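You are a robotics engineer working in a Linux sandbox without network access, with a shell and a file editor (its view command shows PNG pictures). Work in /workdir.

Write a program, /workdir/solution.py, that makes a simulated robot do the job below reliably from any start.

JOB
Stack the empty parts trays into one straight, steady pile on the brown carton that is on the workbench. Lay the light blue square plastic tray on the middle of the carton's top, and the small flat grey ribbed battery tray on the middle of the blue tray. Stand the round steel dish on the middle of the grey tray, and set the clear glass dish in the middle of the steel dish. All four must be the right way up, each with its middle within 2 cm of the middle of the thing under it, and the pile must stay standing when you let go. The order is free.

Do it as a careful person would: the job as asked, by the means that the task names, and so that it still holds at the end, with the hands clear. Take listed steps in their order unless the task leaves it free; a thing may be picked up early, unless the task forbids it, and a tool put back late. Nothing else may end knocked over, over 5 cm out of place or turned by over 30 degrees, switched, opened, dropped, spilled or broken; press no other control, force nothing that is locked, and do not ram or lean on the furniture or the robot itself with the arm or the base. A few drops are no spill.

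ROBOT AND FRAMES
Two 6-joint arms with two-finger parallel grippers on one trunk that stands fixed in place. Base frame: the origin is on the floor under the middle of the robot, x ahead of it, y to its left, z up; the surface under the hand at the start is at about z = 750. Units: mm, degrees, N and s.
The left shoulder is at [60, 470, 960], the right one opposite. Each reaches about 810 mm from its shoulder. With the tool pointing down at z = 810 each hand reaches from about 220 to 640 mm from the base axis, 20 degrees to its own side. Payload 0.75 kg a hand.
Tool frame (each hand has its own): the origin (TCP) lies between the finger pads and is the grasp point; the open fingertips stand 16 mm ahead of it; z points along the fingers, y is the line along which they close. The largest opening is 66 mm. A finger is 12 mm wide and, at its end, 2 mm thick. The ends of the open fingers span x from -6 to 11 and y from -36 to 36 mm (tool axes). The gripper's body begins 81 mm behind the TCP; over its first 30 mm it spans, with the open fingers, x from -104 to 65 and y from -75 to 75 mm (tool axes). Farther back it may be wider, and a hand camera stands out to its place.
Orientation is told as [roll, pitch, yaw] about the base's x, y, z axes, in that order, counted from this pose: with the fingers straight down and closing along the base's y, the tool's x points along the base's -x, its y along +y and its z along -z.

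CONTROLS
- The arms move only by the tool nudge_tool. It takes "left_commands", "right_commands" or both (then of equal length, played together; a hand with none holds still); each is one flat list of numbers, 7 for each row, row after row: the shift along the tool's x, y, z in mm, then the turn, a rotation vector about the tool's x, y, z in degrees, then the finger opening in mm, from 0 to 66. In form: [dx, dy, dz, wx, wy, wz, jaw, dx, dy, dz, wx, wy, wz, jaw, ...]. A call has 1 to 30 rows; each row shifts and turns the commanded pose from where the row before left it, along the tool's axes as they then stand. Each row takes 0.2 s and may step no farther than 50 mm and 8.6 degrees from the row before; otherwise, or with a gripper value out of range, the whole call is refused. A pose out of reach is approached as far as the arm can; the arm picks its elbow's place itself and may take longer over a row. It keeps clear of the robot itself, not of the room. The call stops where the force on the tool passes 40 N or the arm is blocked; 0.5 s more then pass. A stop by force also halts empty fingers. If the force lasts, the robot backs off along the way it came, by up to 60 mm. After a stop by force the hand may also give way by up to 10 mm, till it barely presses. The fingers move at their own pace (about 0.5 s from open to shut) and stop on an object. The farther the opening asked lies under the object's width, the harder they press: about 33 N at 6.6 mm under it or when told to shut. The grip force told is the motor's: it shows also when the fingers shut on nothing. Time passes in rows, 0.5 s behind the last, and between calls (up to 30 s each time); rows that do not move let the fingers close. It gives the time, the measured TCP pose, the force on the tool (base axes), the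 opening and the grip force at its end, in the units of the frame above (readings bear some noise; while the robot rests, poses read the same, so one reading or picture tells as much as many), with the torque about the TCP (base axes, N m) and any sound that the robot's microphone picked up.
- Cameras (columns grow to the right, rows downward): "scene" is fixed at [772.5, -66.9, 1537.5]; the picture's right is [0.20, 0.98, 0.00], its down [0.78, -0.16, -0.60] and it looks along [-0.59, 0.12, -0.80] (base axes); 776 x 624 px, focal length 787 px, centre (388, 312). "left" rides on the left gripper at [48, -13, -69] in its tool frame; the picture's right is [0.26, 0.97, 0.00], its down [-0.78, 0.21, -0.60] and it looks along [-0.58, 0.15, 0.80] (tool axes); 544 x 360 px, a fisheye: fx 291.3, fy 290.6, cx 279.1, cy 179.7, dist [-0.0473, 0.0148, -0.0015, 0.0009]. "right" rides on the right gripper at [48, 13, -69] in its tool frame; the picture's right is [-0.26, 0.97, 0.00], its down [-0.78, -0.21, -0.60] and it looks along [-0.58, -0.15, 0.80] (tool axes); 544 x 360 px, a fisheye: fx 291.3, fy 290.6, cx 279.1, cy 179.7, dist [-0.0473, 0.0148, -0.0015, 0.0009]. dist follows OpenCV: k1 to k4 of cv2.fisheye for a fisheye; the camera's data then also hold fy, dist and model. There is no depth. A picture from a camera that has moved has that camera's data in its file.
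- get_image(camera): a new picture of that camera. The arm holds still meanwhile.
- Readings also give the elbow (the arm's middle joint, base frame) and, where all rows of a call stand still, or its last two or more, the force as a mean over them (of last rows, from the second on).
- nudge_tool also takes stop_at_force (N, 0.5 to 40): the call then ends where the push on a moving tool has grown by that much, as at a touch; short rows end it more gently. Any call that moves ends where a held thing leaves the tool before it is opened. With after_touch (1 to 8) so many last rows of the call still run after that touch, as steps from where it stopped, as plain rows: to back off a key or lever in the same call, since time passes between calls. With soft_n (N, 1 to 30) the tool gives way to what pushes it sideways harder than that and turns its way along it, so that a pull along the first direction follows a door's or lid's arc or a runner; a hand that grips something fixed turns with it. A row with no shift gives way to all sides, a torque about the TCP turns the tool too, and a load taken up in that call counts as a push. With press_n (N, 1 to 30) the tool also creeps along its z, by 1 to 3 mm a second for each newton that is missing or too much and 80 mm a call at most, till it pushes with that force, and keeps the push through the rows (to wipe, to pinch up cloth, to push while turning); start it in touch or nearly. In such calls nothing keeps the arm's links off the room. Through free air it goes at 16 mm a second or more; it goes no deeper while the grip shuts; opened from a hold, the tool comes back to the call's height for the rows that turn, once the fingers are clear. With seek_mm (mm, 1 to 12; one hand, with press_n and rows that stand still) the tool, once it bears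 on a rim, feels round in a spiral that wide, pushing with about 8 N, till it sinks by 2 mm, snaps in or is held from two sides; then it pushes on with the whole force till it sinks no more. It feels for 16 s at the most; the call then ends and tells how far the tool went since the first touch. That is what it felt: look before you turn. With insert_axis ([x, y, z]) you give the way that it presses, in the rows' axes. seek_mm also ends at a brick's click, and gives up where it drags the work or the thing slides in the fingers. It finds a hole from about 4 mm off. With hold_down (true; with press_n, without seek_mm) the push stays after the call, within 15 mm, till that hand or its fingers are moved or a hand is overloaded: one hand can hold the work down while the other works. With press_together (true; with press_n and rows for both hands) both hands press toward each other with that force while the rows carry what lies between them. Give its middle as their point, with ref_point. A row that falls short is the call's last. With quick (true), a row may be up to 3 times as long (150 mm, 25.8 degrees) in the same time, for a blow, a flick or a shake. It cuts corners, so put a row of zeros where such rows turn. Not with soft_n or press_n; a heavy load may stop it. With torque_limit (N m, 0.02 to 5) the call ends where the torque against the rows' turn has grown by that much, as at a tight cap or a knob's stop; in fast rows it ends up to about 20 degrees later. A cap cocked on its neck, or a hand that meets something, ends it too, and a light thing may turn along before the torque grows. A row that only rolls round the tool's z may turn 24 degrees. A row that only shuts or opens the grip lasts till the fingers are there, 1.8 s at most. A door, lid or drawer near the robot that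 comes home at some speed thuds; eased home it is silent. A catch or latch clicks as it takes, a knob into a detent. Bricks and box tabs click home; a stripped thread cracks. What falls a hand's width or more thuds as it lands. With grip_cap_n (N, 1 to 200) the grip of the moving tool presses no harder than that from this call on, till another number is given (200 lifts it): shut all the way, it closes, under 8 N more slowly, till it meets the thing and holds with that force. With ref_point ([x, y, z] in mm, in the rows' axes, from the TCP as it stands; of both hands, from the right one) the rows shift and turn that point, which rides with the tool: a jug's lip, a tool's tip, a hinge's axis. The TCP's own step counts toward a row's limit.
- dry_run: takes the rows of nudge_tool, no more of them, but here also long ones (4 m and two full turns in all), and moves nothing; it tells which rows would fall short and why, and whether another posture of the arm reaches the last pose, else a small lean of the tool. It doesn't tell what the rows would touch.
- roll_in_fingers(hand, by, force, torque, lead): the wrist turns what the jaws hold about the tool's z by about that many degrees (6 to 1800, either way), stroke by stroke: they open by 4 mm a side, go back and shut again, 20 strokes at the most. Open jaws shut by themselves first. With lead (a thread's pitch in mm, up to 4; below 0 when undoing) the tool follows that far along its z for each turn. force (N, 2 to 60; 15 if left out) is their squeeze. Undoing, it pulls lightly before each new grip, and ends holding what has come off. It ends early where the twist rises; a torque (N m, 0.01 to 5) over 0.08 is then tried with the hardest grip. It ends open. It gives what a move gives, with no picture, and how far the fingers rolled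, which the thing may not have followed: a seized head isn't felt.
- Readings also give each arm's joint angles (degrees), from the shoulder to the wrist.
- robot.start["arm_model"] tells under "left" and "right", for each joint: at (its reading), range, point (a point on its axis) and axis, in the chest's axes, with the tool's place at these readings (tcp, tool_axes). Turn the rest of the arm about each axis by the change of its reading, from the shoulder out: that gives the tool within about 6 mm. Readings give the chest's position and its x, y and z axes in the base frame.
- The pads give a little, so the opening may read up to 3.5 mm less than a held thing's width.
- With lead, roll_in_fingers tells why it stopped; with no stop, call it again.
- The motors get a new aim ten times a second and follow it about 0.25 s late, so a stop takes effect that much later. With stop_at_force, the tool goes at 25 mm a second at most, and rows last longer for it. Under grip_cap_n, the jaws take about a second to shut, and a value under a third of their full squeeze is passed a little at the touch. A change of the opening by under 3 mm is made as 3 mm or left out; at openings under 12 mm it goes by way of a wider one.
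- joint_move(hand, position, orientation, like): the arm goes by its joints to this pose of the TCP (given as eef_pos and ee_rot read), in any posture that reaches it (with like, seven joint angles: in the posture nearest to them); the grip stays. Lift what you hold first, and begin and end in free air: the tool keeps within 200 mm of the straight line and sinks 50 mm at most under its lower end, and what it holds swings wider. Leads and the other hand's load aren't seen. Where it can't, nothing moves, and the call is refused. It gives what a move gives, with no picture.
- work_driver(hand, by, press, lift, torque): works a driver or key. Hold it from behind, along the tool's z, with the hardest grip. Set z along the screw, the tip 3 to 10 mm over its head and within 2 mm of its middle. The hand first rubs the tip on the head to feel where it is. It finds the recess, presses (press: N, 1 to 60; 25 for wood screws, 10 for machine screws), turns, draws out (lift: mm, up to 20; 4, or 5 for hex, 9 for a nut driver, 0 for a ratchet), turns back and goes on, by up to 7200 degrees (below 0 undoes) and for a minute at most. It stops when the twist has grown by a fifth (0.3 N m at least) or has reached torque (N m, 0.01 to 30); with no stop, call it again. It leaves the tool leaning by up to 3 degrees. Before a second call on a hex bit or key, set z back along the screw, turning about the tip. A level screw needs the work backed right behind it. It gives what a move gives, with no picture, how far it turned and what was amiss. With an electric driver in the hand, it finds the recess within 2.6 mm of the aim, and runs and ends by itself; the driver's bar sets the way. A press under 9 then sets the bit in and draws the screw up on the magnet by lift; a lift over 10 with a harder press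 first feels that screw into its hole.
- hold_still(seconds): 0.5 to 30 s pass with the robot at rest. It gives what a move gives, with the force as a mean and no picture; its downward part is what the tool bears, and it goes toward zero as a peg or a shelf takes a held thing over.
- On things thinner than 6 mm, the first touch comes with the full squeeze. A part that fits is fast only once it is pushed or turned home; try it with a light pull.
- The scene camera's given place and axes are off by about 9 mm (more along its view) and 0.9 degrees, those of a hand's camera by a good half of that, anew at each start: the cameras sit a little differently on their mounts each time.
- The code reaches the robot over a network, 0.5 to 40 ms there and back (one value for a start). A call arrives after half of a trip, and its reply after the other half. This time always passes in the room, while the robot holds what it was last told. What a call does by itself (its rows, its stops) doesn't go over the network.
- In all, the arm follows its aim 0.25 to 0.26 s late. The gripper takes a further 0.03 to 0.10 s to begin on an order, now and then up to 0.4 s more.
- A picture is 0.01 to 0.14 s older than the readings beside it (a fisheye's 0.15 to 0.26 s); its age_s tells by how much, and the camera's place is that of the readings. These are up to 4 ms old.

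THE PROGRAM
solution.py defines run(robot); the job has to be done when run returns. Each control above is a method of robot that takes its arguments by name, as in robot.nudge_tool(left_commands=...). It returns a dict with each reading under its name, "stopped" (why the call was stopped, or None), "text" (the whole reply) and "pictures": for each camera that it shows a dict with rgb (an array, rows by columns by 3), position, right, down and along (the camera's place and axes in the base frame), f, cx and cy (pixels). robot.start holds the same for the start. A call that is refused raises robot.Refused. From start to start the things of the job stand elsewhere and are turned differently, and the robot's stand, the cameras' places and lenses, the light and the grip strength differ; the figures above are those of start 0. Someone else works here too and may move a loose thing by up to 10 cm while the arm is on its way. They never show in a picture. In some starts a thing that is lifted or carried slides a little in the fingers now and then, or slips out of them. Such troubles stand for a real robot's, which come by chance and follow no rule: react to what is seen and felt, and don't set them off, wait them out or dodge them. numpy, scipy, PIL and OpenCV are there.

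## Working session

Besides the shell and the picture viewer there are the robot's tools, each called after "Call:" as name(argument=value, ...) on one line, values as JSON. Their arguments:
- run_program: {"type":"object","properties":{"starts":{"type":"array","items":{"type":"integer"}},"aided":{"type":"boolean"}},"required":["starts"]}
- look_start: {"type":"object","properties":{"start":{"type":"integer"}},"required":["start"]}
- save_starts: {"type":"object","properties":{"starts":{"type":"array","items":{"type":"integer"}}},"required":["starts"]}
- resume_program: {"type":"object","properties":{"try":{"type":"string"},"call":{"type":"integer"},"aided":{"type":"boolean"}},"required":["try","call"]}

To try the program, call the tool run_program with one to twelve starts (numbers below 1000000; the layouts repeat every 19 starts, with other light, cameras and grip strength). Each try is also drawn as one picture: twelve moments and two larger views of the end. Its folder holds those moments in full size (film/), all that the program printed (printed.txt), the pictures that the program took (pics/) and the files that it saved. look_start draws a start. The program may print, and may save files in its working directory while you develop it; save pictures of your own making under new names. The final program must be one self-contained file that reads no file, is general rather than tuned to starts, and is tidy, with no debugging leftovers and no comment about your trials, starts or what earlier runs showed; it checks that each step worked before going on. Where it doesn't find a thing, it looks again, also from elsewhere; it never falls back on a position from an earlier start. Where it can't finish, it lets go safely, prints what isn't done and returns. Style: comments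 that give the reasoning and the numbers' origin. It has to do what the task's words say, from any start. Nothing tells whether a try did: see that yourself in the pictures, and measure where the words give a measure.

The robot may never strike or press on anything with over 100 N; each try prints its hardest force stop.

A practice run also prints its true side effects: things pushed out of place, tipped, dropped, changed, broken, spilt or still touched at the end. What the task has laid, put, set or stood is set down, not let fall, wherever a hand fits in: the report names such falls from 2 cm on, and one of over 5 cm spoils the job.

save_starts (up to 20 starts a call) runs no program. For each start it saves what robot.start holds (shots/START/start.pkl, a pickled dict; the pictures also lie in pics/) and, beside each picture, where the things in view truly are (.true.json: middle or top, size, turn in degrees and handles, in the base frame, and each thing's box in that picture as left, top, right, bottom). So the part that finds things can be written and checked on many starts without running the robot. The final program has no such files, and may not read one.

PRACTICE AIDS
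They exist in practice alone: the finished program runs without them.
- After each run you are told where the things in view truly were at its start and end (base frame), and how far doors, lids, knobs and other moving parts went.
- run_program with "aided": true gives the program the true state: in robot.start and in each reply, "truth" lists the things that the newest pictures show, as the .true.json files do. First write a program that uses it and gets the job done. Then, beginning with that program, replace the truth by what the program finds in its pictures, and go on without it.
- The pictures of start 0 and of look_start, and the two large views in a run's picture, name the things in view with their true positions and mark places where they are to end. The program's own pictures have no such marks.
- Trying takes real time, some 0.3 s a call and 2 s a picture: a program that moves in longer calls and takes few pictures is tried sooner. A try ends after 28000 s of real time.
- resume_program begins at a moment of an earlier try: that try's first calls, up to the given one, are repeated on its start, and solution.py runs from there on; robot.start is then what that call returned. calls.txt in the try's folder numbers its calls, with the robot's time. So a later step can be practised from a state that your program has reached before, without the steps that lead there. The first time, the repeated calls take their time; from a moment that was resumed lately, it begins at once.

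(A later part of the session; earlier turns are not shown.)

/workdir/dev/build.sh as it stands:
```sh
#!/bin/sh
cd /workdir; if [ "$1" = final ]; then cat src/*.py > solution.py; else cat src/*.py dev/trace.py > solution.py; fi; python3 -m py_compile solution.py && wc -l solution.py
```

Call:
run_program(starts=[204,247,274], aided=true)

```text
start 204: the program ran to its end; ended at 275 s after 187 calls; force stops 0; side effects: none; picture: runs/056_start204/film.png
truly, at the start (base frame, mm): board holder middle [450.0, 270.0, 797.0], turned 180.0 degrees; sensor board carton middle [436.0, 83.0, 775.0], turned 176.0 degrees; battery tray middle [361.0, -81.0, 754.0], turned 180.0 degrees; steel parts dish middle [459.0, -323.0, 763.0], turned 33.0 degrees; glass dish middle [301.0, 45.0, 766.0], turned 87.0 degrees; wire reel middle [450.0, 270.0, 770.0], turned 180.0 degrees; solder wire dispenser middle [536.0, -128.0, 758.0], turned 2.0 degrees; cross screwdriver middle [640.0, 185.0, 765.0], turned -175.0 degrees; controller board middle [620.0, 0.0, 758.0], turned -83.0 degrees; sensor board middle [620.0, -130.0, 756.0], turned -96.0 degrees; antistatic brush middle [722.0, 110.0, 756.0], turned -172.0 degrees; soldering iron cord middle [621.0, -338.0, 757.0]; fume extractor switch middle [753.0, -163.0, 883.0], turned to -12.0 degrees (shut -12.0, open 12.0); soldering iron middle [727.0, -240.0, 794.0], turned -90.0 degrees
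truly, at the end (base frame, mm): board holder middle [437.0, 83.0, 807.0], turned 176.0 degrees; sensor board carton middle [436.0, 83.0, 775.0], turned 176.0 degrees; battery tray middle [435.0, 77.0, 813.0], turned -94.0 degrees; steel parts dish middle [439.0, 79.0, 830.0], turned 139.0 degrees; glass dish middle [438.0, 79.0, 848.0], turned 46.0 degrees; wire reel middle [450.0, 270.0, 770.0], turned 180.0 degrees; cartridge fuse middle [545.0, -500.0, 753.0], turned -11.0 degrees; cartridge fuse middle [545.0, -550.0, 753.0], turned -11.0 degrees; magnifying glass middle [620.0, 500.0, 759.0], turned -160.0 degrees; soldering iron cord middle [621.0, -338.0, 757.0]; usb stick middle [588.0, -591.0, 754.0], turned -110.0 degrees; solder wire dispenser middle [536.0, -128.0, 758.0], turned 2.0 degrees; rechargeable battery middle [650.0, -440.0, 757.0], turned 180.0 degrees; leather desk pad middle [424.0, -738.0, 751.0], turned -179.0 degrees; rechargeable battery middle [630.0, -630.0, 757.0], turned 180.0 degrees; rechargeable battery middle [650.0, -600.0, 757.0], turned 180.0 degrees
truly, parts that move: fume extractor switch turns from -12 (shut) to 12 (open) degrees: -12 at the start, -12 to -12 on the way, -12 at the end; ribbon cable turns from 0 (shut) to 80 (open) degrees: -0 at the start, -0 to -0 on the way, -0 at the end; temperature knob turns from 0 (shut) to 240 (open) degrees: 0 at the start, 0 to 0 on the way, 0 at the end; extractor rotor turns from 0 (shut) to 360 (open) degrees: 0 at the start, 0 to 0 on the way, 0 at the end

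start 247: the program ran to its end; ended at 306 s after 197 calls; force stops 0; side effects: none; picture: runs/056_start247/film.png
truly, at the start (base frame, mm): board holder middle [400.0, 270.0, 797.0], turned 180.0 degrees; sensor board carton middle [420.0, 50.0, 775.0], turned 180.0 degrees; battery tray middle [298.0, -72.0, 754.0], turned 180.0 degrees; steel parts dish middle [381.0, -229.0, 763.0], turned 95.0 degrees; glass dish middle [296.0, 124.0, 766.0], turned 165.0 degrees; wire reel middle [400.0, 270.0, 770.0], turned 180.0 degrees; solder wire dispenser middle [486.0, -128.0, 758.0], turned 2.0 degrees; cross screwdriver middle [590.0, 185.0, 765.0], turned -175.0 degrees; sensor board middle [570.0, -130.0, 756.0], turned -96.0 degrees; controller board middle [570.0, 0.0, 758.0], turned -83.0 degrees; fume extractor switch middle [703.0, -163.0, 883.0], turned to -12.0 degrees (shut -12.0, open 12.0); soldering iron cord middle [571.0, -338.0, 757.0]; soldering iron middle [677.0, -240.0, 794.0], turned -90.0 degrees; antistatic brush middle [672.0, 110.0, 756.0], turned -172.0 degrees; magnifying glass middle [570.0, 500.0, 759.0], turned -160.0 degrees; extractor rotor middle [728.0, -120.0, 815.0], turned to 0.0 degrees (shut 0.0, open 360.0)
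truly, at the end (base frame, mm): board holder middle [420.0, 50.0, 807.0], turned 180.0 degrees; sensor board carton middle [420.0, 50.0, 775.0], turned 180.0 degrees; battery tray middle [421.0, 52.0, 813.0], turned 89.0 degrees; steel parts dish middle [424.0, 54.0, 830.0], turned 170.0 degrees; glass dish middle [424.0, 54.0, 848.0], turned 71.0 degrees; cartridge fuse middle [495.0, -500.0, 753.0], turned -11.0 degrees; cartridge fuse middle [495.0, -550.0, 753.0], turned -11.0 degrees; soldering iron cord middle [571.0, -338.0, 757.0]; rechargeable battery middle [600.0, -440.0, 757.0], turned 180.0 degrees; usb stick middle [538.0, -591.0, 754.0], turned -110.0 degrees; solder wire dispenser middle [486.0, -128.0, 758.0], turned 2.0 degrees; leather desk pad middle [374.0, -738.0, 751.0], turned -179.0 degrees; rechargeable battery middle [600.0, -600.0, 757.0], turned 180.0 degrees; rechargeable battery middle [580.0, -630.0, 757.0], turned 180.0 degrees; soldering iron middle [677.0, -240.0, 794.0], turned -90.0 degrees; sensor board middle [570.0, -130.0, 756.0], turned -96.0 degrees
truly, parts that move: fume extractor switch turns from -12 (shut) to 12 (open) degrees: -12 at the start, -12 to -12 on the way, -12 at the end; extractor rotor turns from 0 (shut) to 360 (open) degrees: 0 at the start, 0 to 0 on the way, 0 at the end; temperature knob turns from 0 (shut) to 240 (open) degrees: 0 at the start, 0 to 0 on the way, 0 at the end
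Trouble: the grey tray is no longer under the hand.

start 274: the program ran to its end; ended at 264 s after 177 calls; force stops 0; side effects: none; picture: runs/056_start274/film.png
truly, at the start (base frame, mm): board holder middle [450.0, 370.0, 797.0], turned 180.0 degrees; sensor board carton middle [456.0, 128.0, 775.0], turned -74.0 degrees; battery tray middle [471.0, -127.0, 754.0], turned 180.0 degrees; steel parts dish middle [285.0, -42.0, 763.0], turned 119.0 degrees; glass dish middle [297.0, 282.0, 766.0], turned 79.0 degrees; wire reel middle [450.0, 370.0, 770.0], turned 180.0 degrees; solder wire dispenser middle [536.0, -28.0, 758.0], turned 2.0 degrees; sensor board middle [620.0, -30.0, 756.0], turned -96.0 degrees; controller board middle [620.0, 100.0, 758.0], turned -83.0 degrees; cross screwdriver middle [640.0, 285.0, 765.0], turned -175.0 degrees; fume extractor switch middle [753.0, -63.0, 883.0], turned to -12.0 degrees (shut -12.0, open 12.0); soldering iron cord middle [621.0, -238.0, 757.0]; soldering iron middle [727.0, -140.0, 794.0], turned -90.0 degrees; magnifying glass middle [620.0, 600.0, 759.0], turned -160.0 degrees; antistatic brush middle [722.0, 210.0, 756.0], turned -172.0 degrees
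truly, at the end (base frame, mm): board holder middle [456.0, 127.0, 807.0], turned 136.0 degrees; sensor board carton middle [456.0, 128.0, 775.0], turned -74.0 degrees; battery tray middle [457.0, 128.0, 813.0], turned -134.0 degrees; steel parts dish middle [455.0, 127.0, 830.0], turned -122.0 degrees; glass dish middle [456.0, 127.0, 848.0], turned 18.0 degrees; wire reel middle [450.0, 370.0, 770.0], turned 180.0 degrees; cartridge fuse middle [545.0, -400.0, 753.0], turned -11.0 degrees; cartridge fuse middle [545.0, -450.0, 753.0], turned -11.0 degrees; leather desk pad middle [424.0, -638.0, 751.0], turned -179.0 degrees; usb stick middle [589.0, -491.0, 754.0], turned -110.0 degrees; magnifying glass middle [620.0, 600.0, 759.0], turned -160.0 degrees; cross screwdriver middle [640.0, 285.0, 765.0], turned -175.0 degrees; rechargeable battery middle [650.0, -340.0, 757.0], turned 180.0 degrees; rechargeable battery middle [630.0, -530.0, 757.0], turned 180.0 degrees; soldering iron cord middle [621.0, -238.0, 757.0]; rechargeable battery middle [650.0, -500.0, 757.0], turned 180.0 degrees
truly, parts that move: fume extractor switch turns from -12 (shut) to 12 (open) degrees: -12 at the start, -12 to -12 on the way, -12 at the end; ribbon cable turns from 0 (shut) to 80 (open) degrees: -0 at the start, -0 to -0 on the way, -0 at the end; ribbon cable turns from 0 (shut) to 80 (open) degrees: 0 at the start, 0 to 0 on the way, 0 at the end; temperature knob turns from 0 (shut) to 240 (open) degrees: 0 at the start, 0 to 0 on the way, 0 at the end; soldering station switch turns from -12 (shut) to 12 (open) degrees: -12 at the start, -12 to -12 on the way, -12 at the end; ribbon cable turns from 0 (shut) to 80 (open) degrees: -0 at the start, -0 to -0 on the way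, -0 at the end; extractor rotor turns from 0 (shut) to 360 (open) degrees: 0 at the start, 0 to 0 on the way, 0 at the end
```

```bash
cd /workdir && sh dev/build.sh final && rm -rf old/src_v11 && cp -r src old/src_v11 && cp solution.py old/solution_v11.py && awk 'length>120{print FILENAME": "FNR}' solution.py; grep -n "truth\|pickle\|open(" solution.py
```

```text
1513 solution.py
```

Call:
run_program(starts=[342,343,344,345,346,347,348,349,350,351,352,353])

```text
start 342: the program ran to its end; ended at 344 s after 197 calls; force stops 0; side effects: none; picture: runs/057_start342/film.png
truly, at the start (base frame, mm): board holder middle [400.0, 270.0, 797.0], turned -180.0 degrees; sensor board carton middle [420.0, 50.0, 775.0], turned -180.0 degrees; battery tray middle [298.0, -72.0, 754.0], turned -180.0 degrees; steel parts dish middle [381.0, -229.0, 763.0], turned 96.0 degrees; glass dish middle [296.0, 124.0, 766.0], turned 165.0 degrees; solder wire dispenser middle [486.0, -127.0, 758.0], turned 2.0 degrees; wire reel middle [400.0, 270.0, 770.0], turned 180.0 degrees; sensor board middle [570.0, -130.0, 756.0], turned -96.0 degrees; controller board middle [570.0, 0.0, 758.0], turned -83.0 degrees; fume extractor switch middle [703.0, -163.0, 883.0], turned to -12.0 degrees (shut -12.0, open 12.0); cross screwdriver middle [590.0, 185.0, 765.0], turned -175.0 degrees; soldering iron middle [678.0, -239.0, 794.0], turned -90.0 degrees; soldering iron cord middle [571.0, -338.0, 757.0]; extractor rotor middle [728.0, -120.0, 815.0], turned to 0.0 degrees (shut 0.0, open 360.0); fume extractor middle [735.0, -120.0, 824.0], turned -90.0 degrees; antistatic brush middle [672.0, 110.0, 756.0], turned -172.0 degrees
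truly, at the end (base frame, mm): board holder middle [421.0, 50.0, 807.0], turned -180.0 degrees; sensor board carton middle [420.0, 50.0, 775.0], turned -180.0 degrees; battery tray middle [420.0, 52.0, 813.0], turned 90.0 degrees; steel parts dish middle [424.0, 53.0, 830.0], turned -148.0 degrees; glass dish middle [424.0, 53.0, 848.0], turned -93.0 degrees; wire reel middle [400.0, 270.0, 770.0], turned 180.0 degrees; cartridge fuse middle [495.0, -500.0, 753.0], turned -11.0 degrees; cartridge fuse middle [495.0, -550.0, 753.0], turned -11.0 degrees; magnifying glass middle [570.0, 500.0, 759.0], turned -160.0 degrees; soldering iron cord middle [571.0, -338.0, 757.0]; rechargeable battery middle [600.0, -440.0, 757.0], turned -180.0 degrees; usb stick middle [539.0, -591.0, 754.0], turned -110.0 degrees; solder wire dispenser middle [486.0, -127.0, 758.0], turned 2.0 degrees; leather desk pad middle [375.0, -738.0, 751.0], turned -179.0 degrees; cross screwdriver middle [590.0, 185.0, 765.0], turned -175.0 degrees; rechargeable battery middle [600.0, -600.0, 757.0], turned -180.0 degrees
truly, parts that move: fume extractor switch turns from -12 (shut) to 12 (open) degrees: -12 at the start, -12 to -12 on the way, -12 at the end; extractor rotor turns from 0 (shut) to 360 (open) degrees: 0 at the start, 0 to 0 on the way, 0 at the end; temperature knob turns from 0 (shut) to 240 (open) degrees: 0 at the start, 0 to 0 on the way, 0 at the end
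Trouble: the steel dish does not go down onto its seat.

start 343: the program ran to its end; ended at 259 s after 159 calls; force stops 0; side effects: none; picture: runs/057_start343/film.png
truly, at the start (base frame, mm): board holder middle [400.0, 320.0, 797.0], turned 180.0 degrees; sensor board carton middle [435.0, 67.0, 775.0], turned 92.0 degrees; battery tray middle [287.0, -80.0, 754.0], turned 180.0 degrees; steel parts dish middle [431.0, -207.0, 763.0], turned 91.0 degrees; glass dish middle [260.0, 85.0, 766.0], turned 139.0 degrees; wire reel middle [400.0, 320.0, 770.0], turned 180.0 degrees; solder wire dispenser middle [486.0, -78.0, 758.0], turned 2.0 degrees; cross screwdriver middle [590.0, 235.0, 765.0], turned -175.0 degrees; sensor board middle [570.0, -80.0, 756.0], turned -96.0 degrees; soldering iron cord middle [571.0, -288.0, 757.0]; soldering iron middle [677.0, -190.0, 794.0], turned -90.0 degrees; controller board middle [570.0, 50.0, 758.0], turned -83.0 degrees; antistatic brush middle [672.0, 160.0, 756.0], turned -172.0 degrees; fume extractor switch middle [703.0, -113.0, 883.0], turned to -12.0 degrees (shut -12.0, open 12.0); magnifying glass middle [570.0, 550.0, 759.0], turned -160.0 degrees; cartridge fuse middle [495.0, -450.0, 753.0], turned -11.0 degrees
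truly, at the end (base frame, mm): board holder middle [437.0, 67.0, 807.0], turned -178.0 degrees; sensor board carton middle [435.0, 67.0, 775.0], turned 92.0 degrees; battery tray middle [434.0, 64.0, 813.0], turned 91.0 degrees; steel parts dish middle [437.0, 66.0, 830.0], turned 163.0 degrees; glass dish middle [437.0, 66.0, 848.0], turned 19.0 degrees; wire reel middle [400.0, 320.0, 770.0], turned 180.0 degrees; cartridge fuse middle [495.0, -450.0, 753.0], turned -11.0 degrees; cartridge fuse middle [495.0, -500.0, 753.0], turned -11.0 degrees; usb stick middle [539.0, -541.0, 754.0], turned -110.0 degrees; soldering iron cord middle [571.0, -288.0, 757.0]; rechargeable battery middle [600.0, -390.0, 757.0], turned 180.0 degrees; leather desk pad middle [374.0, -688.0, 751.0], turned -179.0 degrees; rechargeable battery middle [580.0, -580.0, 757.0], turned 180.0 degrees; rechargeable battery middle [600.0, -550.0, 757.0], turned 180.0 degrees; cross screwdriver middle [590.0, 235.0, 765.0], turned -175.0 degrees; solder wire dispenser middle [486.0, -78.0, 758.0], turned 2.0 degrees
truly, parts that move: fume extractor switch turns from -12 (shut) to 12 (open) degrees: -12 at the start, -12 to -12 on the way, -12 at the end; extractor rotor turns from 0 (shut) to 360 (open) degrees: 0 at the start, 0 to 0 on the way, 0 at the end; temperature knob turns from 0 (shut) to 240 (open) degrees: 0 at the start, 0 to 0 on the way, 0 at the end
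Trouble: the grey tray is no longer under the hand.
Trouble: the left arm's move ended early (stopped in row 6 (left hand): the held thing left the tool; the commanded pose is now the measured one).

start 344: the program ran to its end; ended at 253 s after 182 calls; force stops 0; side effects: none; picture: runs/057_start344/film.png
truly, at the start (base frame, mm): board holder middle [500.0, 220.0, 797.0], turned -180.0 degrees; sensor board carton middle [520.0, 0.0, 775.0], turned -180.0 degrees; battery tray middle [501.0, -142.0, 754.0], turned -180.0 degrees; steel parts dish middle [332.0, -191.0, 763.0], turned -171.0 degrees; glass dish middle [394.0, -8.0, 766.0], turned 38.0 degrees; solder wire dispenser middle [586.0, -177.0, 758.0], turned 2.0 degrees; wire reel middle [500.0, 220.0, 770.0], turned 180.0 degrees; sensor board middle [670.0, -180.0, 756.0], turned -96.0 degrees; controller board middle [670.0, -50.0, 758.0], turned -83.0 degrees; soldering iron cord middle [671.0, -388.0, 757.0]; fume extractor switch middle [803.0, -213.0, 883.0], turned to -12.0 degrees (shut -12.0, open 12.0); soldering iron middle [778.0, -289.0, 794.0], turned -90.0 degrees
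truly, at the end (base frame, mm): board holder middle [524.0, 2.0, 807.0], turned 120.0 degrees; sensor board carton middle [520.0, 0.0, 775.0], turned -180.0 degrees; battery tray middle [528.0, 4.0, 813.0], turned -150.0 degrees; steel parts dish middle [531.0, 6.0, 830.0], turned -76.0 degrees; glass dish middle [531.0, 6.0, 848.0], turned 19.0 degrees; cartridge fuse middle [595.0, -550.0, 753.0], turned -11.0 degrees; solder wire dispenser middle [586.0, -177.0, 758.0], turned 2.0 degrees; cartridge fuse middle [595.0, -600.0, 753.0], turned -11.0 degrees; soldering iron cord middle [671.0, -388.0, 757.0]; rechargeable battery middle [700.0, -490.0, 757.0], turned -180.0 degrees
truly, parts that move: fume extractor switch turns from -12 (shut) to 12 (open) degrees: -12 at the start, -12 to -12 on the way, -12 at the end; extractor rotor turns from 0 (shut) to 360 (open) degrees: 0 at the start, 0 to 0 on the way, 0 at the end

start 345: the program ran to its end; ended at 218 s after 153 calls; force stops 0; side effects: none; picture: runs/057_start345/film.png
truly, at the start (base frame, mm): board holder middle [550.0, 270.0, 797.0], turned -180.0 degrees; sensor board carton middle [523.0, 53.0, 775.0], turned 139.0 degrees; battery tray middle [527.0, -216.0, 754.0], turned -180.0 degrees; steel parts dish middle [407.0, -294.0, 763.0], turned -4.0 degrees; glass dish middle [403.0, 245.0, 766.0], turned -119.0 degrees; solder wire dispenser middle [636.0, -127.0, 758.0], turned 2.0 degrees; sensor board middle [720.0, -130.0, 756.0], turned -96.0 degrees; controller board middle [720.0, 0.0, 758.0], turned -83.0 degrees; soldering iron cord middle [721.0, -338.0, 757.0]
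truly, at the end (base frame, mm): board holder middle [524.0, 55.0, 807.0], turned 139.0 degrees; sensor board carton middle [523.0, 53.0, 775.0], turned 139.0 degrees; battery tray middle [524.0, 55.0, 813.0], turned -131.0 degrees; steel parts dish middle [529.0, 57.0, 830.0], turned 121.0 degrees; glass dish middle [529.0, 57.0, 848.0], turned 156.0 degrees; wire reel middle [550.0, 270.0, 770.0], turned 180.0 degrees; cartridge fuse middle [645.0, -500.0, 753.0], turned -11.0 degrees; cartridge fuse middle [645.0, -550.0, 753.0], turned -11.0 degrees; magnifying glass middle [720.0, 500.0, 759.0], turned -160.0 degrees
truly, parts that move: fume extractor switch turns from -12 (shut) to 12 (open) degrees: -12 at the start, -12 to -12 on the way, -12 at the end; extractor rotor turns from 0 (shut) to 360 (open) degrees: 0 at the start, 0 to 0 on the way, 0 at the end

start 346: the program ran to its end; ended at 286 s after 181 calls; force stops 0; side effects: none; picture: runs/057_start346/film.png
truly, at the start (base frame, mm): board holder middle [400.0, 370.0, 797.0], turned 180.0 degrees; sensor board carton middle [370.0, 130.0, 775.0], turned -102.0 degrees; battery tray middle [269.0, -7.0, 754.0], turned 180.0 degrees; steel parts dish middle [251.0, -191.0, 763.0], turned -163.0 degrees; glass dish middle [306.0, 264.0, 766.0], turned -14.0 degrees; wire reel middle [400.0, 370.0, 770.0], turned 180.0 degrees; solder wire dispenser middle [486.0, -28.0, 758.0], turned 2.0 degrees; cross screwdriver middle [590.0, 285.0, 765.0], turned -175.0 degrees; magnifying glass middle [570.0, 600.0, 759.0], turned -160.0 degrees; sensor board middle [570.0, -30.0, 756.0], turned -96.0 degrees; controller board middle [570.0, 100.0, 758.0], turned -83.0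 degrees; fume extractor switch middle [703.0, -63.0, 883.0], turned to -12.0 degrees (shut -12.0, open 12.0)
truly, at the end (base frame, mm): board holder middle [371.0, 130.0, 807.0], turned 78.0 degrees; sensor board carton middle [370.0, 130.0, 775.0], turned -102.0 degrees; battery tray middle [371.0, 130.0, 813.0], turned 168.0 degrees; steel parts dish middle [370.0, 122.0, 830.0], turned 8.0 degrees; glass dish middle [370.0, 122.0, 848.0], turned -42.0 degrees; wire reel middle [400.0, 370.0, 770.0], turned -180.0 degrees; cartridge fuse middle [495.0, -400.0, 753.0], turned -11.0 degrees; cartridge fuse middle [495.0, -450.0, 753.0], turned -11.0 degrees; usb stick middle [539.0, -491.0, 754.0], turned -110.0 degrees; leather desk pad middle [374.0, -638.0, 751.0], turned -179.0 degrees; rechargeable battery middle [600.0, -340.0, 757.0], turned 180.0 degrees; rechargeable battery middle [580.0, -530.0, 757.0], turned 180.0 degrees; soldering iron cord middle [571.0, -238.0, 757.0]; magnifying glass middle [570.0, 600.0, 759.0], turned -160.0 degrees; rechargeable battery middle [600.0, -500.0, 757.0], turned 180.0 degrees; cross screwdriver middle [590.0, 285.0, 765.0], turned -175.0 degrees
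truly, parts that move: fume extractor switch turns from -12 (shut) to 12 (open) degrees: -12 at the start, -12 to -12 on the way, -12 at the end; extractor rotor turns from 0 (shut) to 360 (open) degrees: 0 at the start, 0 to 0 on the way, 0 at the end
Trouble: the grey tray is no longer under the hand.

start 347: the program ran to its end; ended at 195 s after 132 calls; force stops 0; side effects: none; picture: runs/057_start347/film.png
truly, at the start (base frame, mm): board holder middle [500.0, 220.0, 797.0], turned -180.0 degrees; sensor board carton middle [510.0, 65.0, 775.0], turned 5.0 degrees; battery tray middle [526.0, -162.0, 754.0], turned -180.0 degrees; steel parts dish middle [439.0, -372.0, 763.0], turned -169.0 degrees; glass dish middle [330.0, 103.0, 766.0], turned -79.0 degrees; wire reel middle [500.0, 220.0, 770.0], turned 180.0 degrees; solder wire dispenser middle [586.0, -177.0, 758.0], turned 2.0 degrees; cross screwdriver middle [690.0, 135.0, 765.0], turned -175.0 degrees
truly, at the end (base frame, mm): board holder middle [511.0, 64.0, 807.0], turned 140.0 degrees; sensor board carton middle [510.0, 65.0, 775.0], turned 5.0 degrees; battery tray middle [509.0, 67.0, 813.0], turned -129.0 degrees; steel parts dish middle [511.0, 61.0, 830.0], turned -34.0 degrees; glass dish middle [511.0, 61.0, 848.0], turned -120.0 degrees; wire reel middle [500.0, 220.0, 770.0], turned -180.0 degrees; cartridge fuse middle [595.0, -550.0, 753.0], turned -11.0 degrees; magnifying glass middle [670.0, 450.0, 759.0], turned -160.0 degrees; solder wire dispenser middle [586.0, -177.0, 758.0], turned 2.0 degrees; cartridge fuse middle [595.0, -600.0, 753.0], turned -11.0 degrees; soldering iron cord middle [671.0, -388.0, 757.0]
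truly, parts that move: fume extractor switch turns from -12 (shut) to 12 (open) degrees: -12 at the start, -12 to -12 on the way, -12 at the end; extractor rotor turns from 0 (shut) to 360 (open) degrees: 0 at the start, 0 to 0 on the way, 0 at the end; temperature knob turns from 0 (shut) to 240 (open) degrees: 0 at the start, 0 to 0 on the way, 0 at the end; soldering station switch turns from -12 (shut) to 12 (open) degrees: -12 at the start, -12 to -12 on the way, -12 at the end

start 348: the program ran to its end; ended at 291 s after 192 calls; force stops 0; side effects: none; picture: runs/057_start348/film.png
truly, at the start (base frame, mm): board holder middle [500.0, 320.0, 797.0], turned -180.0 degrees; sensor board carton middle [416.0, 77.0, 775.0], turned -131.0 degrees; battery tray middle [514.0, -69.0, 754.0], turned -180.0 degrees; steel parts dish middle [424.0, -283.0, 763.0], turned -79.0 degrees; glass dish middle [378.0, 317.0, 766.0], turned -110.0 degrees; wire reel middle [500.0, 320.0, 770.0], turned 180.0 degrees; cross screwdriver middle [690.0, 235.0, 765.0], turned -175.0 degrees; solder wire dispenser middle [586.0, -77.0, 758.0], turned 2.0 degrees; magnifying glass middle [670.0, 550.0, 759.0], turned -160.0 degrees; controller board middle [670.0, 50.0, 758.0], turned -83.0 degrees; antistatic brush middle [772.0, 160.0, 756.0], turned -172.0 degrees; sensor board middle [670.0, -80.0, 756.0], turned -96.0 degrees
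truly, at the end (base frame, mm): board holder middle [417.0, 77.0, 807.0], turned 139.0 degrees; sensor board carton middle [416.0, 77.0, 775.0], turned -131.0 degrees; battery tray middle [415.0, 76.0, 813.0], turned -131.0 degrees; steel parts dish middle [417.0, 77.0, 830.0], turned 20.0 degrees; glass dish middle [417.0, 77.0, 848.0], turned 180.0 degrees; wire reel middle [500.0, 320.0, 770.0], turned 180.0 degrees; cartridge fuse middle [595.0, -450.0, 753.0], turned -11.0 degrees; cartridge fuse middle [595.0, -500.0, 753.0], turned -11.0 degrees; leather desk pad middle [475.0, -688.0, 751.0], turned -179.0 degrees; usb stick middle [639.0, -541.0, 754.0], turned -110.0 degrees; magnifying glass middle [670.0, 550.0, 759.0], turned -160.0 degrees; soldering iron cord middle [671.0, -288.0, 757.0]; rechargeable battery middle [700.0, -390.0, 757.0], turned -180.0 degrees
truly, parts that move: fume extractor switch turns from -12 (shut) to 12 (open) degrees: -12 at the start, -12 to -12 on the way, -12 at the end; extractor rotor turns from 0 (shut) to 360 (open) degrees: 0 at the start, 0 to 0 on the way, 0 at the end; temperature knob turns from 0 (shut) to 240 (open) degrees: 0 at the start, 0 to 0 on the way, 0 at the end
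Trouble: the right arm's move ended early (stopped in row 5 (right hand): the held thing left the tool; the commanded pose is now the measured one).

start 349: the program ran to its end; ended at 213 s after 142 calls; force stops 0; side effects: none; picture: runs/057_start349/film.png
truly, at the start (base frame, mm): board holder middle [450.0, 320.0, 797.0], turned 180.0 degrees; sensor board carton middle [424.0, 33.0, 775.0], turned 2.0 degrees; battery tray middle [477.0, -158.0, 754.0], turned 180.0 degrees; steel parts dish middle [301.0, -91.0, 763.0], turned -86.0 degrees; glass dish middle [323.0, 282.0, 766.0], turned -69.0 degrees; wire reel middle [450.0, 320.0, 770.0], turned 180.0 degrees; cross screwdriver middle [640.0, 235.0, 765.0], turned -175.0 degrees; solder wire dispenser middle [536.0, -78.0, 758.0], turned 2.0 degrees; magnifying glass middle [620.0, 550.0, 759.0], turned -160.0 degrees; antistatic brush middle [722.0, 160.0, 756.0], turned -172.0 degrees; controller board middle [620.0, 50.0, 758.0], turned -83.0 degrees; sensor board middle [620.0, -80.0, 756.0], turned -96.0 degrees; soldering iron cord middle [621.0, -288.0, 757.0]; cleaning cloth middle [838.0, 490.0, 753.0], its own corners [[949.0, 617.0, 753.0], [714.0, 601.0, 753.0], [727.0, 364.0, 754.0], [966.0, 378.0, 753.0]], 100% lying open
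truly, at the end (base frame, mm): board holder middle [428.0, 34.0, 807.0], turned -179.0 degrees; sensor board carton middle [424.0, 33.0, 775.0], turned 2.0 degrees; battery tray middle [429.0, 37.0, 813.0], turned -88.0 degrees; steel parts dish middle [430.0, 37.0, 830.0], turned 19.0 degrees; glass dish middle [430.0, 37.0, 848.0], turned -155.0 degrees; wire reel middle [450.0, 320.0, 770.0], turned 180.0 degrees; cartridge fuse middle [545.0, -450.0, 753.0], turned -11.0 degrees; cartridge fuse middle [545.0, -500.0, 753.0], turned -11.0 degrees; leather desk pad middle [424.0, -688.0, 751.0], turned -179.0 degrees; usb stick middle [589.0, -541.0, 754.0], turned -110.0 degrees; magnifying glass middle [620.0, 550.0, 759.0], turned -160.0 degrees; soldering iron cord middle [621.0, -288.0, 757.0]; rechargeable battery middle [650.0, -390.0, 757.0], turned 180.0 degrees; rechargeable battery middle [630.0, -580.0, 757.0], turned 180.0 degrees; rechargeable battery middle [650.0, -550.0, 757.0], turned 180.0 degrees; cross screwdriver middle [640.0, 235.0, 765.0], turned -175.0 degrees
truly, parts that move: fume extractor switch turns from -12 (shut) to 12 (open) degrees: -12 at the start, -12 to -12 on the way, -12 at the end; extractor rotor turns from 0 (shut) to 360 (open) degrees: 0 at the start, 0 to 0 on the way, 0 at the end

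start 350: the program ran to its end; ended at 201 s after 139 calls; force stops 0; side effects: none; picture: runs/057_start350/film.png
truly, at the start (base frame, mm): board holder middle [450.0, 370.0, 797.0], turned 180.0 degrees; sensor board carton middle [456.0, 128.0, 775.0], turned -74.0 degrees; battery tray middle [471.0, -127.0, 754.0], turned 180.0 degrees; steel parts dish middle [285.0, -42.0, 763.0], turned 119.0 degrees; glass dish middle [297.0, 282.0, 766.0], turned 79.0 degrees; wire reel middle [450.0, 370.0, 770.0], turned 180.0 degrees; solder wire dispenser middle [536.0, -28.0, 758.0], turned 2.0 degrees; sensor board middle [620.0, -30.0, 756.0], turned -96.0 degrees; cross screwdriver middle [640.0, 285.0, 765.0], turned -175.0 degrees; controller board middle [620.0, 100.0, 758.0], turned -83.0 degrees; fume extractor switch middle [753.0, -63.0, 883.0], turned to -12.0 degrees (shut -12.0, open 12.0); soldering iron cord middle [621.0, -238.0, 757.0]; soldering iron middle [727.0, -140.0, 794.0], turned -90.0 degrees
truly, at the end (base frame, mm): board holder middle [455.0, 128.0, 807.0], turned 136.0 degrees; sensor board carton middle [456.0, 128.0, 775.0], turned -74.0 degrees; battery tray middle [455.0, 123.0, 813.0], turned -134.0 degrees; steel parts dish middle [453.0, 123.0, 830.0], turned -122.0 degrees; glass dish middle [453.0, 123.0, 848.0], turned 20.0 degrees; wire reel middle [450.0, 370.0, 770.0], turned 180.0 degrees; cartridge fuse middle [545.0, -400.0, 753.0], turned -11.0 degrees; cartridge fuse middle [545.0, -450.0, 753.0], turned -11.0 degrees; leather desk pad middle [424.0, -638.0, 751.0], turned -179.0 degrees; usb stick middle [589.0, -491.0, 754.0], turned -110.0 degrees; magnifying glass middle [620.0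, 600.0, 759.0], turned -160.0 degrees; debug adapter middle [466.0, -713.0, 766.0], turned -180.0 degrees; rechargeable battery middle [630.0, -530.0, 757.0], turned 180.0 degrees; rechargeable battery middle [650.0, -340.0, 757.0], turned 180.0 degrees; cross screwdriver middle [640.0, 285.0, 765.0], turned -175.0 degrees; soldering iron cord middle [621.0, -238.0, 757.0]
truly, parts that move: fume extractor switch turns from -12 (shut) to 12 (open) degrees: -12 at the start, -12 to -12 on the way, -12 at the end; extractor rotor turns from 0 (shut) to 360 (open) degrees: 0 at the start, 0 to 0 on the way, 0 at the end; temperature knob turns from 0 (shut) to 240 (open) degrees: 0 at the start, 0 to 0 on the way, 0 at the end

start 351: the program ran to its end; ended at 268 s after 176 calls; force stops 0; side effects: none; picture: runs/057_start351/film.png
truly, at the start (base frame, mm): board holder middle [500.0, 320.0, 797.0], turned 180.0 degrees; sensor board carton middle [420.0, 152.0, 775.0], turned 95.0 degrees; battery tray middle [366.0, -44.0, 754.0], turned 180.0 degrees; steel parts dish middle [454.0, -284.0, 763.0], turned 76.0 degrees; glass dish middle [371.0, 310.0, 766.0], turned 154.0 degrees; solder wire dispenser middle [586.0, -78.0, 758.0], turned 2.0 degrees; wire reel middle [500.0, 320.0, 770.0], turned 180.0 degrees; sensor board middle [670.0, -80.0, 756.0], turned -96.0 degrees; controller board middle [670.0, 50.0, 758.0], turned -83.0 degrees
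truly, at the end (base frame, mm): board holder middle [420.0, 151.0, 807.0], turned 95.0 degrees; sensor board carton middle [420.0, 152.0, 775.0], turned 95.0 degrees; battery tray middle [421.0, 148.0, 813.0], turned 6.0 degrees; steel parts dish middle [420.0, 142.0, 830.0], turned -164.0 degrees; glass dish middle [420.0, 142.0, 848.0], turned 114.0 degrees; wire reel middle [500.0, 320.0, 770.0], turned 180.0 degrees; cartridge fuse middle [595.0, -450.0, 753.0], turned -11.0 degrees; cartridge fuse middle [595.0, -500.0, 753.0], turned -11.0 degrees; leather desk pad middle [474.0, -688.0, 751.0], turned -179.0 degrees; usb stick middle [639.0, -541.0, 754.0], turned -110.0 degrees; magnifying glass middle [670.0, 550.0, 759.0], turned -160.0 degrees; soldering iron cord middle [671.0, -288.0, 757.0]; rechargeable battery middle [700.0, -390.0, 757.0], turned 180.0 degrees
truly, parts that move: fume extractor switch turns from -12 (shut) to 12 (open) degrees: -12 at the start, -12 to -12 on the way, -12 at the end; temperature knob turns from 0 (shut) to 240 (open) degrees: 0 at the start, 0 to 0 on the way, 0 at the end
Trouble: the grey tray is no longer under the hand.

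start 352: the program ran to its end; ended at 183 s after 125 calls; force stops 0; side effects: none; picture: runs/057_start352/film.png
truly, at the start (base frame, mm): board holder middle [450.0, 270.0, 797.0], turned 180.0 degrees; sensor board carton middle [457.0, 86.0, 775.0], turned -10.0 degrees; battery tray middle [367.0, -72.0, 754.0], turned 180.0 degrees; steel parts dish middle [361.0, -351.0, 763.0], turned -173.0 degrees; glass dish middle [289.0, 277.0, 766.0], turned -24.0 degrees; wire reel middle [450.0, 270.0, 770.0], turned 180.0 degrees; solder wire dispenser middle [536.0, -128.0, 758.0], turned 2.0 degrees; cross screwdriver middle [640.0, 185.0, 765.0], turned -175.0 degrees; controller board middle [620.0, 0.0, 758.0], turned -83.0 degrees; sensor board middle [620.0, -130.0, 756.0], turned -96.0 degrees; antistatic brush middle [722.0, 110.0, 756.0], turned -172.0 degrees; soldering iron cord middle [621.0, -338.0, 757.0]; fume extractor switch middle [753.0, -163.0, 883.0], turned to -12.0 degrees (shut -12.0, open 12.0); magnifying glass middle [620.0, 500.0, 759.0], turned -160.0 degrees; soldering iron middle [727.0, -240.0, 794.0], turned -90.0 degrees
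truly, at the end (base frame, mm): board holder middle [459.0, 86.0, 807.0], turned 170.0 degrees; sensor board carton middle [457.0, 86.0, 775.0], turned -10.0 degrees; battery tray middle [460.0, 86.0, 813.0], turned -101.0 degrees; steel parts dish middle [464.0, 88.0, 830.0], turned -46.0 degrees; glass dish middle [464.0, 88.0, 848.0], turned -112.0 degrees; wire reel middle [450.0, 270.0, 770.0], turned 180.0 degrees; cartridge fuse middle [545.0, -500.0, 753.0], turned -11.0 degrees; cartridge fuse middle [545.0, -550.0, 753.0], turned -11.0 degrees; magnifying glass middle [620.0, 500.0, 759.0], turned -160.0 degrees; soldering iron cord middle [621.0, -338.0, 757.0]; usb stick middle [588.0, -591.0, 754.0], turned -110.0 degrees; solder wire dispenser middle [536.0, -128.0, 758.0], turned 2.0 degrees; rechargeable battery middle [650.0, -440.0, 757.0], turned 180.0 degrees; leather desk pad middle [424.0, -738.0, 751.0], turned -179.0 degrees; rechargeable battery middle [630.0, -630.0, 757.0], turned 180.0 degrees; rechargeable battery middle [650.0, -600.0, 757.0], turned 180.0 degrees
truly, parts that move: fume extractor switch turns from -12 (shut) to 12 (open) degrees: -12 at the start, -12 to -12 on the way, -12 at the end; extractor rotor turns from 0 (shut) to 360 (open) degrees: 0 at the start, 0 to 0 on the way, 0 at the end

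start 353: the program ran to its end; ended at 211 s after 139 calls; force stops 0; side effects: none; picture: runs/057_start353/film.png
truly, at the start (base frame, mm): board holder middle [400.0, 270.0, 797.0], turned 180.0 degrees; sensor board carton middle [297.0, 49.0, 775.0], turned -85.0 degrees; battery tray middle [409.0, -235.0, 754.0], turned 180.0 degrees; steel parts dish middle [305.0, -267.0, 763.0], turned -76.0 degrees; glass dish middle [283.0, 185.0, 766.0], turned -99.0 degrees; wire reel middle [400.0, 270.0, 770.0], turned 180.0 degrees; solder wire dispenser middle [486.0, -128.0, 758.0], turned 2.0 degrees; controller board middle [570.0, 0.0, 758.0], turned -83.0 degrees; cross screwdriver middle [590.0, 185.0, 765.0], turned -175.0 degrees; sensor board middle [570.0, -130.0, 756.0], turned -96.0 degrees; fume extractor switch middle [703.0, -163.0, 883.0], turned to -12.0 degrees (shut -12.0, open 12.0); antistatic brush middle [672.0, 110.0, 756.0], turned -172.0 degrees; soldering iron middle [677.0, -240.0, 794.0], turned -90.0 degrees; soldering iron cord middle [571.0, -338.0, 757.0]
truly, at the end (base frame, mm): board holder middle [298.0, 49.0, 807.0], turned -175.0 degrees; sensor board carton middle [297.0, 49.0, 775.0], turned -85.0 degrees; battery tray middle [299.0, 46.0, 813.0], turned -85.0 degrees; steel parts dish middle [300.0, 49.0, 830.0], turned 15.0 degrees; glass dish middle [300.0, 49.0, 848.0], turned 2.0 degrees; wire reel middle [400.0, 270.0, 770.0], turned -180.0 degrees; cartridge fuse middle [495.0, -500.0, 753.0], turned -11.0 degrees; cartridge fuse middle [495.0, -550.0, 753.0], turned -11.0 degrees; magnifying glass middle [570.0, 500.0, 759.0], turned -160.0 degrees; soldering iron cord middle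 [571.0, -338.0, 757.0]; rechargeable battery middle [600.0, -440.0, 757.0], turned 180.0 degrees; usb stick middle [538.0, -591.0, 754.0], turned -110.0 degrees; solder wire dispenser middle [486.0, -128.0, 758.0], turned 2.0 degrees; leather desk pad middle [374.0, -738.0, 751.0], turned -179.0 degrees; rechargeable battery middle [600.0, -600.0, 757.0], turned 180.0 degrees; cross screwdriver middle [590.0, 185.0, 765.0], turned -175.0 degrees
truly, parts that move: fume extractor switch turns from -12 (shut) to 12 (open) degrees: -12 at the start, -12 to -12 on the way, -12 at the end; temperature knob turns from 0 (shut) to 240 (open) degrees: 0 at the start, 0 to 0 on the way, 0 at the end; extractor rotor turns from 0 (shut) to 360 (open) degrees: 0 at the start, 0 to 0 on the way, 0 at the end
```

```bash
cd /workdir && ls runs/057_start342 && grep -n "left the tool" runs/057_start34[38]/*.txt | cut -c1-250; head -5 runs/057_start342/calls.txt | cut -c1-200; ls runs/057_start342/pics/*.png | wc -l; cat /tmp/s.py
```

```text
calls.txt
film
film.png
pics
printed.txt
solution.py
runs/057_start343/printed.txt:2:Trouble: the left arm's move ended early (stopped in row 6 (left hand): the held thing left the tool; the commanded pose is now the measured one).
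runs/057_start348/printed.txt:1:Trouble: the right arm's move ended early (stopped in row 5 (right hand): the held thing left the tool; the commanded pose is now the measured one).
1 3.7 s nudge_tool
2 6.0 s nudge_tool
3 6.1 s get_image
4 15.2 s nudge_tool
5 15.2 s get_image
72
import cv2,numpy as np,sys
d=sys.argv[1]; ims=[]
for n in sys.argv[3:]:
    import glob
    f=glob.glob(f'runs/{d}/pics/{n}_*.png')[0]
    im=cv2.imread(f); im=cv2.resize(im,(int(im.shape[1]*360/im.shape[0]),360)); im=cv2.copyMakeBorder(im,0,0,0,544-im.shape[1],0); cv2.putText(im,n,(3,14),0,.5,(0,255,0)); ims.append(im)
c=int(sys.argv[2])
while len(ims)%c: ims.append(ims[0]*0)
cv2.imwrite('/tmp/m.png',np.vstack([np.hstack(ims[i:i+c]) for i in range(0,len(ims),c)]))
```

View /workdir/runs/057_start342/film.png

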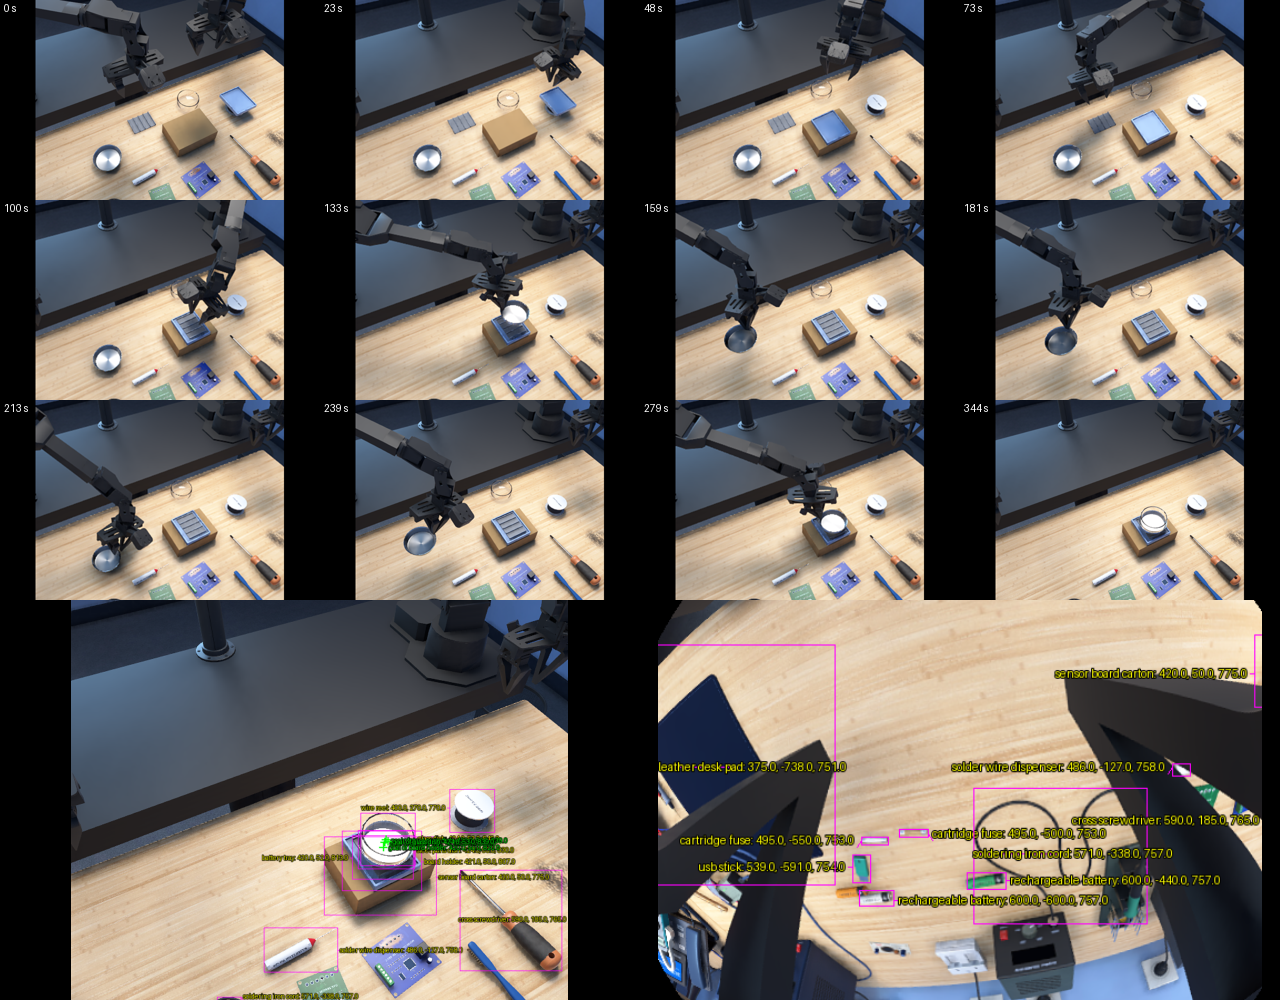

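```bash
cd /workdir && sh dev/build.sh
```

```text
1606 solution.py
```

Call:
run_program(starts=[342], aided=true)

```text
start 342: the program ran to its end; ended at 458 s after 283 calls; force stops 0; side effects: none; picture: runs/058_start342/film.png
truly, at the start (base frame, mm): board holder middle [400.0, 270.0, 797.0], turned -180.0 degrees; sensor board carton middle [420.0, 50.0, 775.0], turned -180.0 degrees; battery tray middle [298.0, -72.0, 754.0], turned -180.0 degrees; steel parts dish middle [381.0, -229.0, 763.0], turned 96.0 degrees; glass dish middle [296.0, 124.0, 766.0], turned 165.0 degrees; solder wire dispenser middle [486.0, -127.0, 758.0], turned 2.0 degrees; wire reel middle [400.0, 270.0, 770.0], turned 180.0 degrees; sensor board middle [570.0, -130.0, 756.0], turned -96.0 degrees; controller board middle [570.0, 0.0, 758.0], turned -83.0 degrees; fume extractor switch middle [703.0, -163.0, 883.0], turned to -12.0 degrees (shut -12.0, open 12.0); cross screwdriver middle [590.0, 185.0, 765.0], turned -175.0 degrees; soldering iron middle [678.0, -239.0, 794.0], turned -90.0 degrees; soldering iron cord middle [571.0, -338.0, 757.0]; extractor rotor middle [728.0, -120.0, 815.0], turned to 0.0 degrees (shut 0.0, open 360.0); fume extractor middle [735.0, -120.0, 824.0], turned -90.0 degrees; antistatic brush middle [672.0, 110.0, 756.0], turned -172.0 degrees
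truly, at the end (base frame, mm): board holder middle [420.0, 50.0, 807.0], turned 180.0 degrees; sensor board carton middle [420.0, 50.0, 775.0], turned -180.0 degrees; battery tray middle [420.0, 49.0, 813.0], turned 91.0 degrees; steel parts dish middle [418.0, 49.0, 830.0], turned -167.0 degrees; glass dish middle [418.0, 50.0, 848.0], turned 37.0 degrees; wire reel middle [400.0, 270.0, 770.0], turned 180.0 degrees; cartridge fuse middle [495.0, -500.0, 753.0], turned -11.0 degrees; cartridge fuse middle [495.0, -550.0, 753.0], turned -11.0 degrees; magnifying glass middle [570.0, 500.0, 759.0], turned -160.0 degrees; soldering iron cord middle [571.0, -338.0, 757.0]; rechargeable battery middle [600.0, -440.0, 757.0], turned -180.0 degrees; usb stick middle [539.0, -591.0, 754.0], turned -110.0 degrees; solder wire dispenser middle [486.0, -127.0, 758.0], turned 2.0 degrees; leather desk pad middle [375.0, -738.0, 751.0], turned -179.0 degrees; cross screwdriver middle [590.0, 185.0, 765.0], turned -175.0 degrees; rechargeable battery middle [600.0, -600.0, 757.0], turned -180.0 degrees
truly, parts that move: fume extractor switch turns from -12 (shut) to 12 (open) degrees: -12 at the start, -12 to -12 on the way, -12 at the end; extractor rotor turns from 0 (shut) to 360 (open) degrees: 0 at the start, 0 to 0 on the way, 0 at the end; temperature knob turns from 0 (shut) to 240 (open) degrees: 0 at the start, 0 to 0 on the way, 0 at the end
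Trouble: the grey tray is not seen in the fingers.
Trouble: the steel dish does not go down onto its seat.
Trouble: the right arm's move ended early (stopped in row 21 (right hand): the held thing left the tool; the commanded pose is now the measured one).
Trouble: the left arm's move ended early (stopped in row 7 (left hand): the held thing left the tool; the commanded pose is now the measured one).
```

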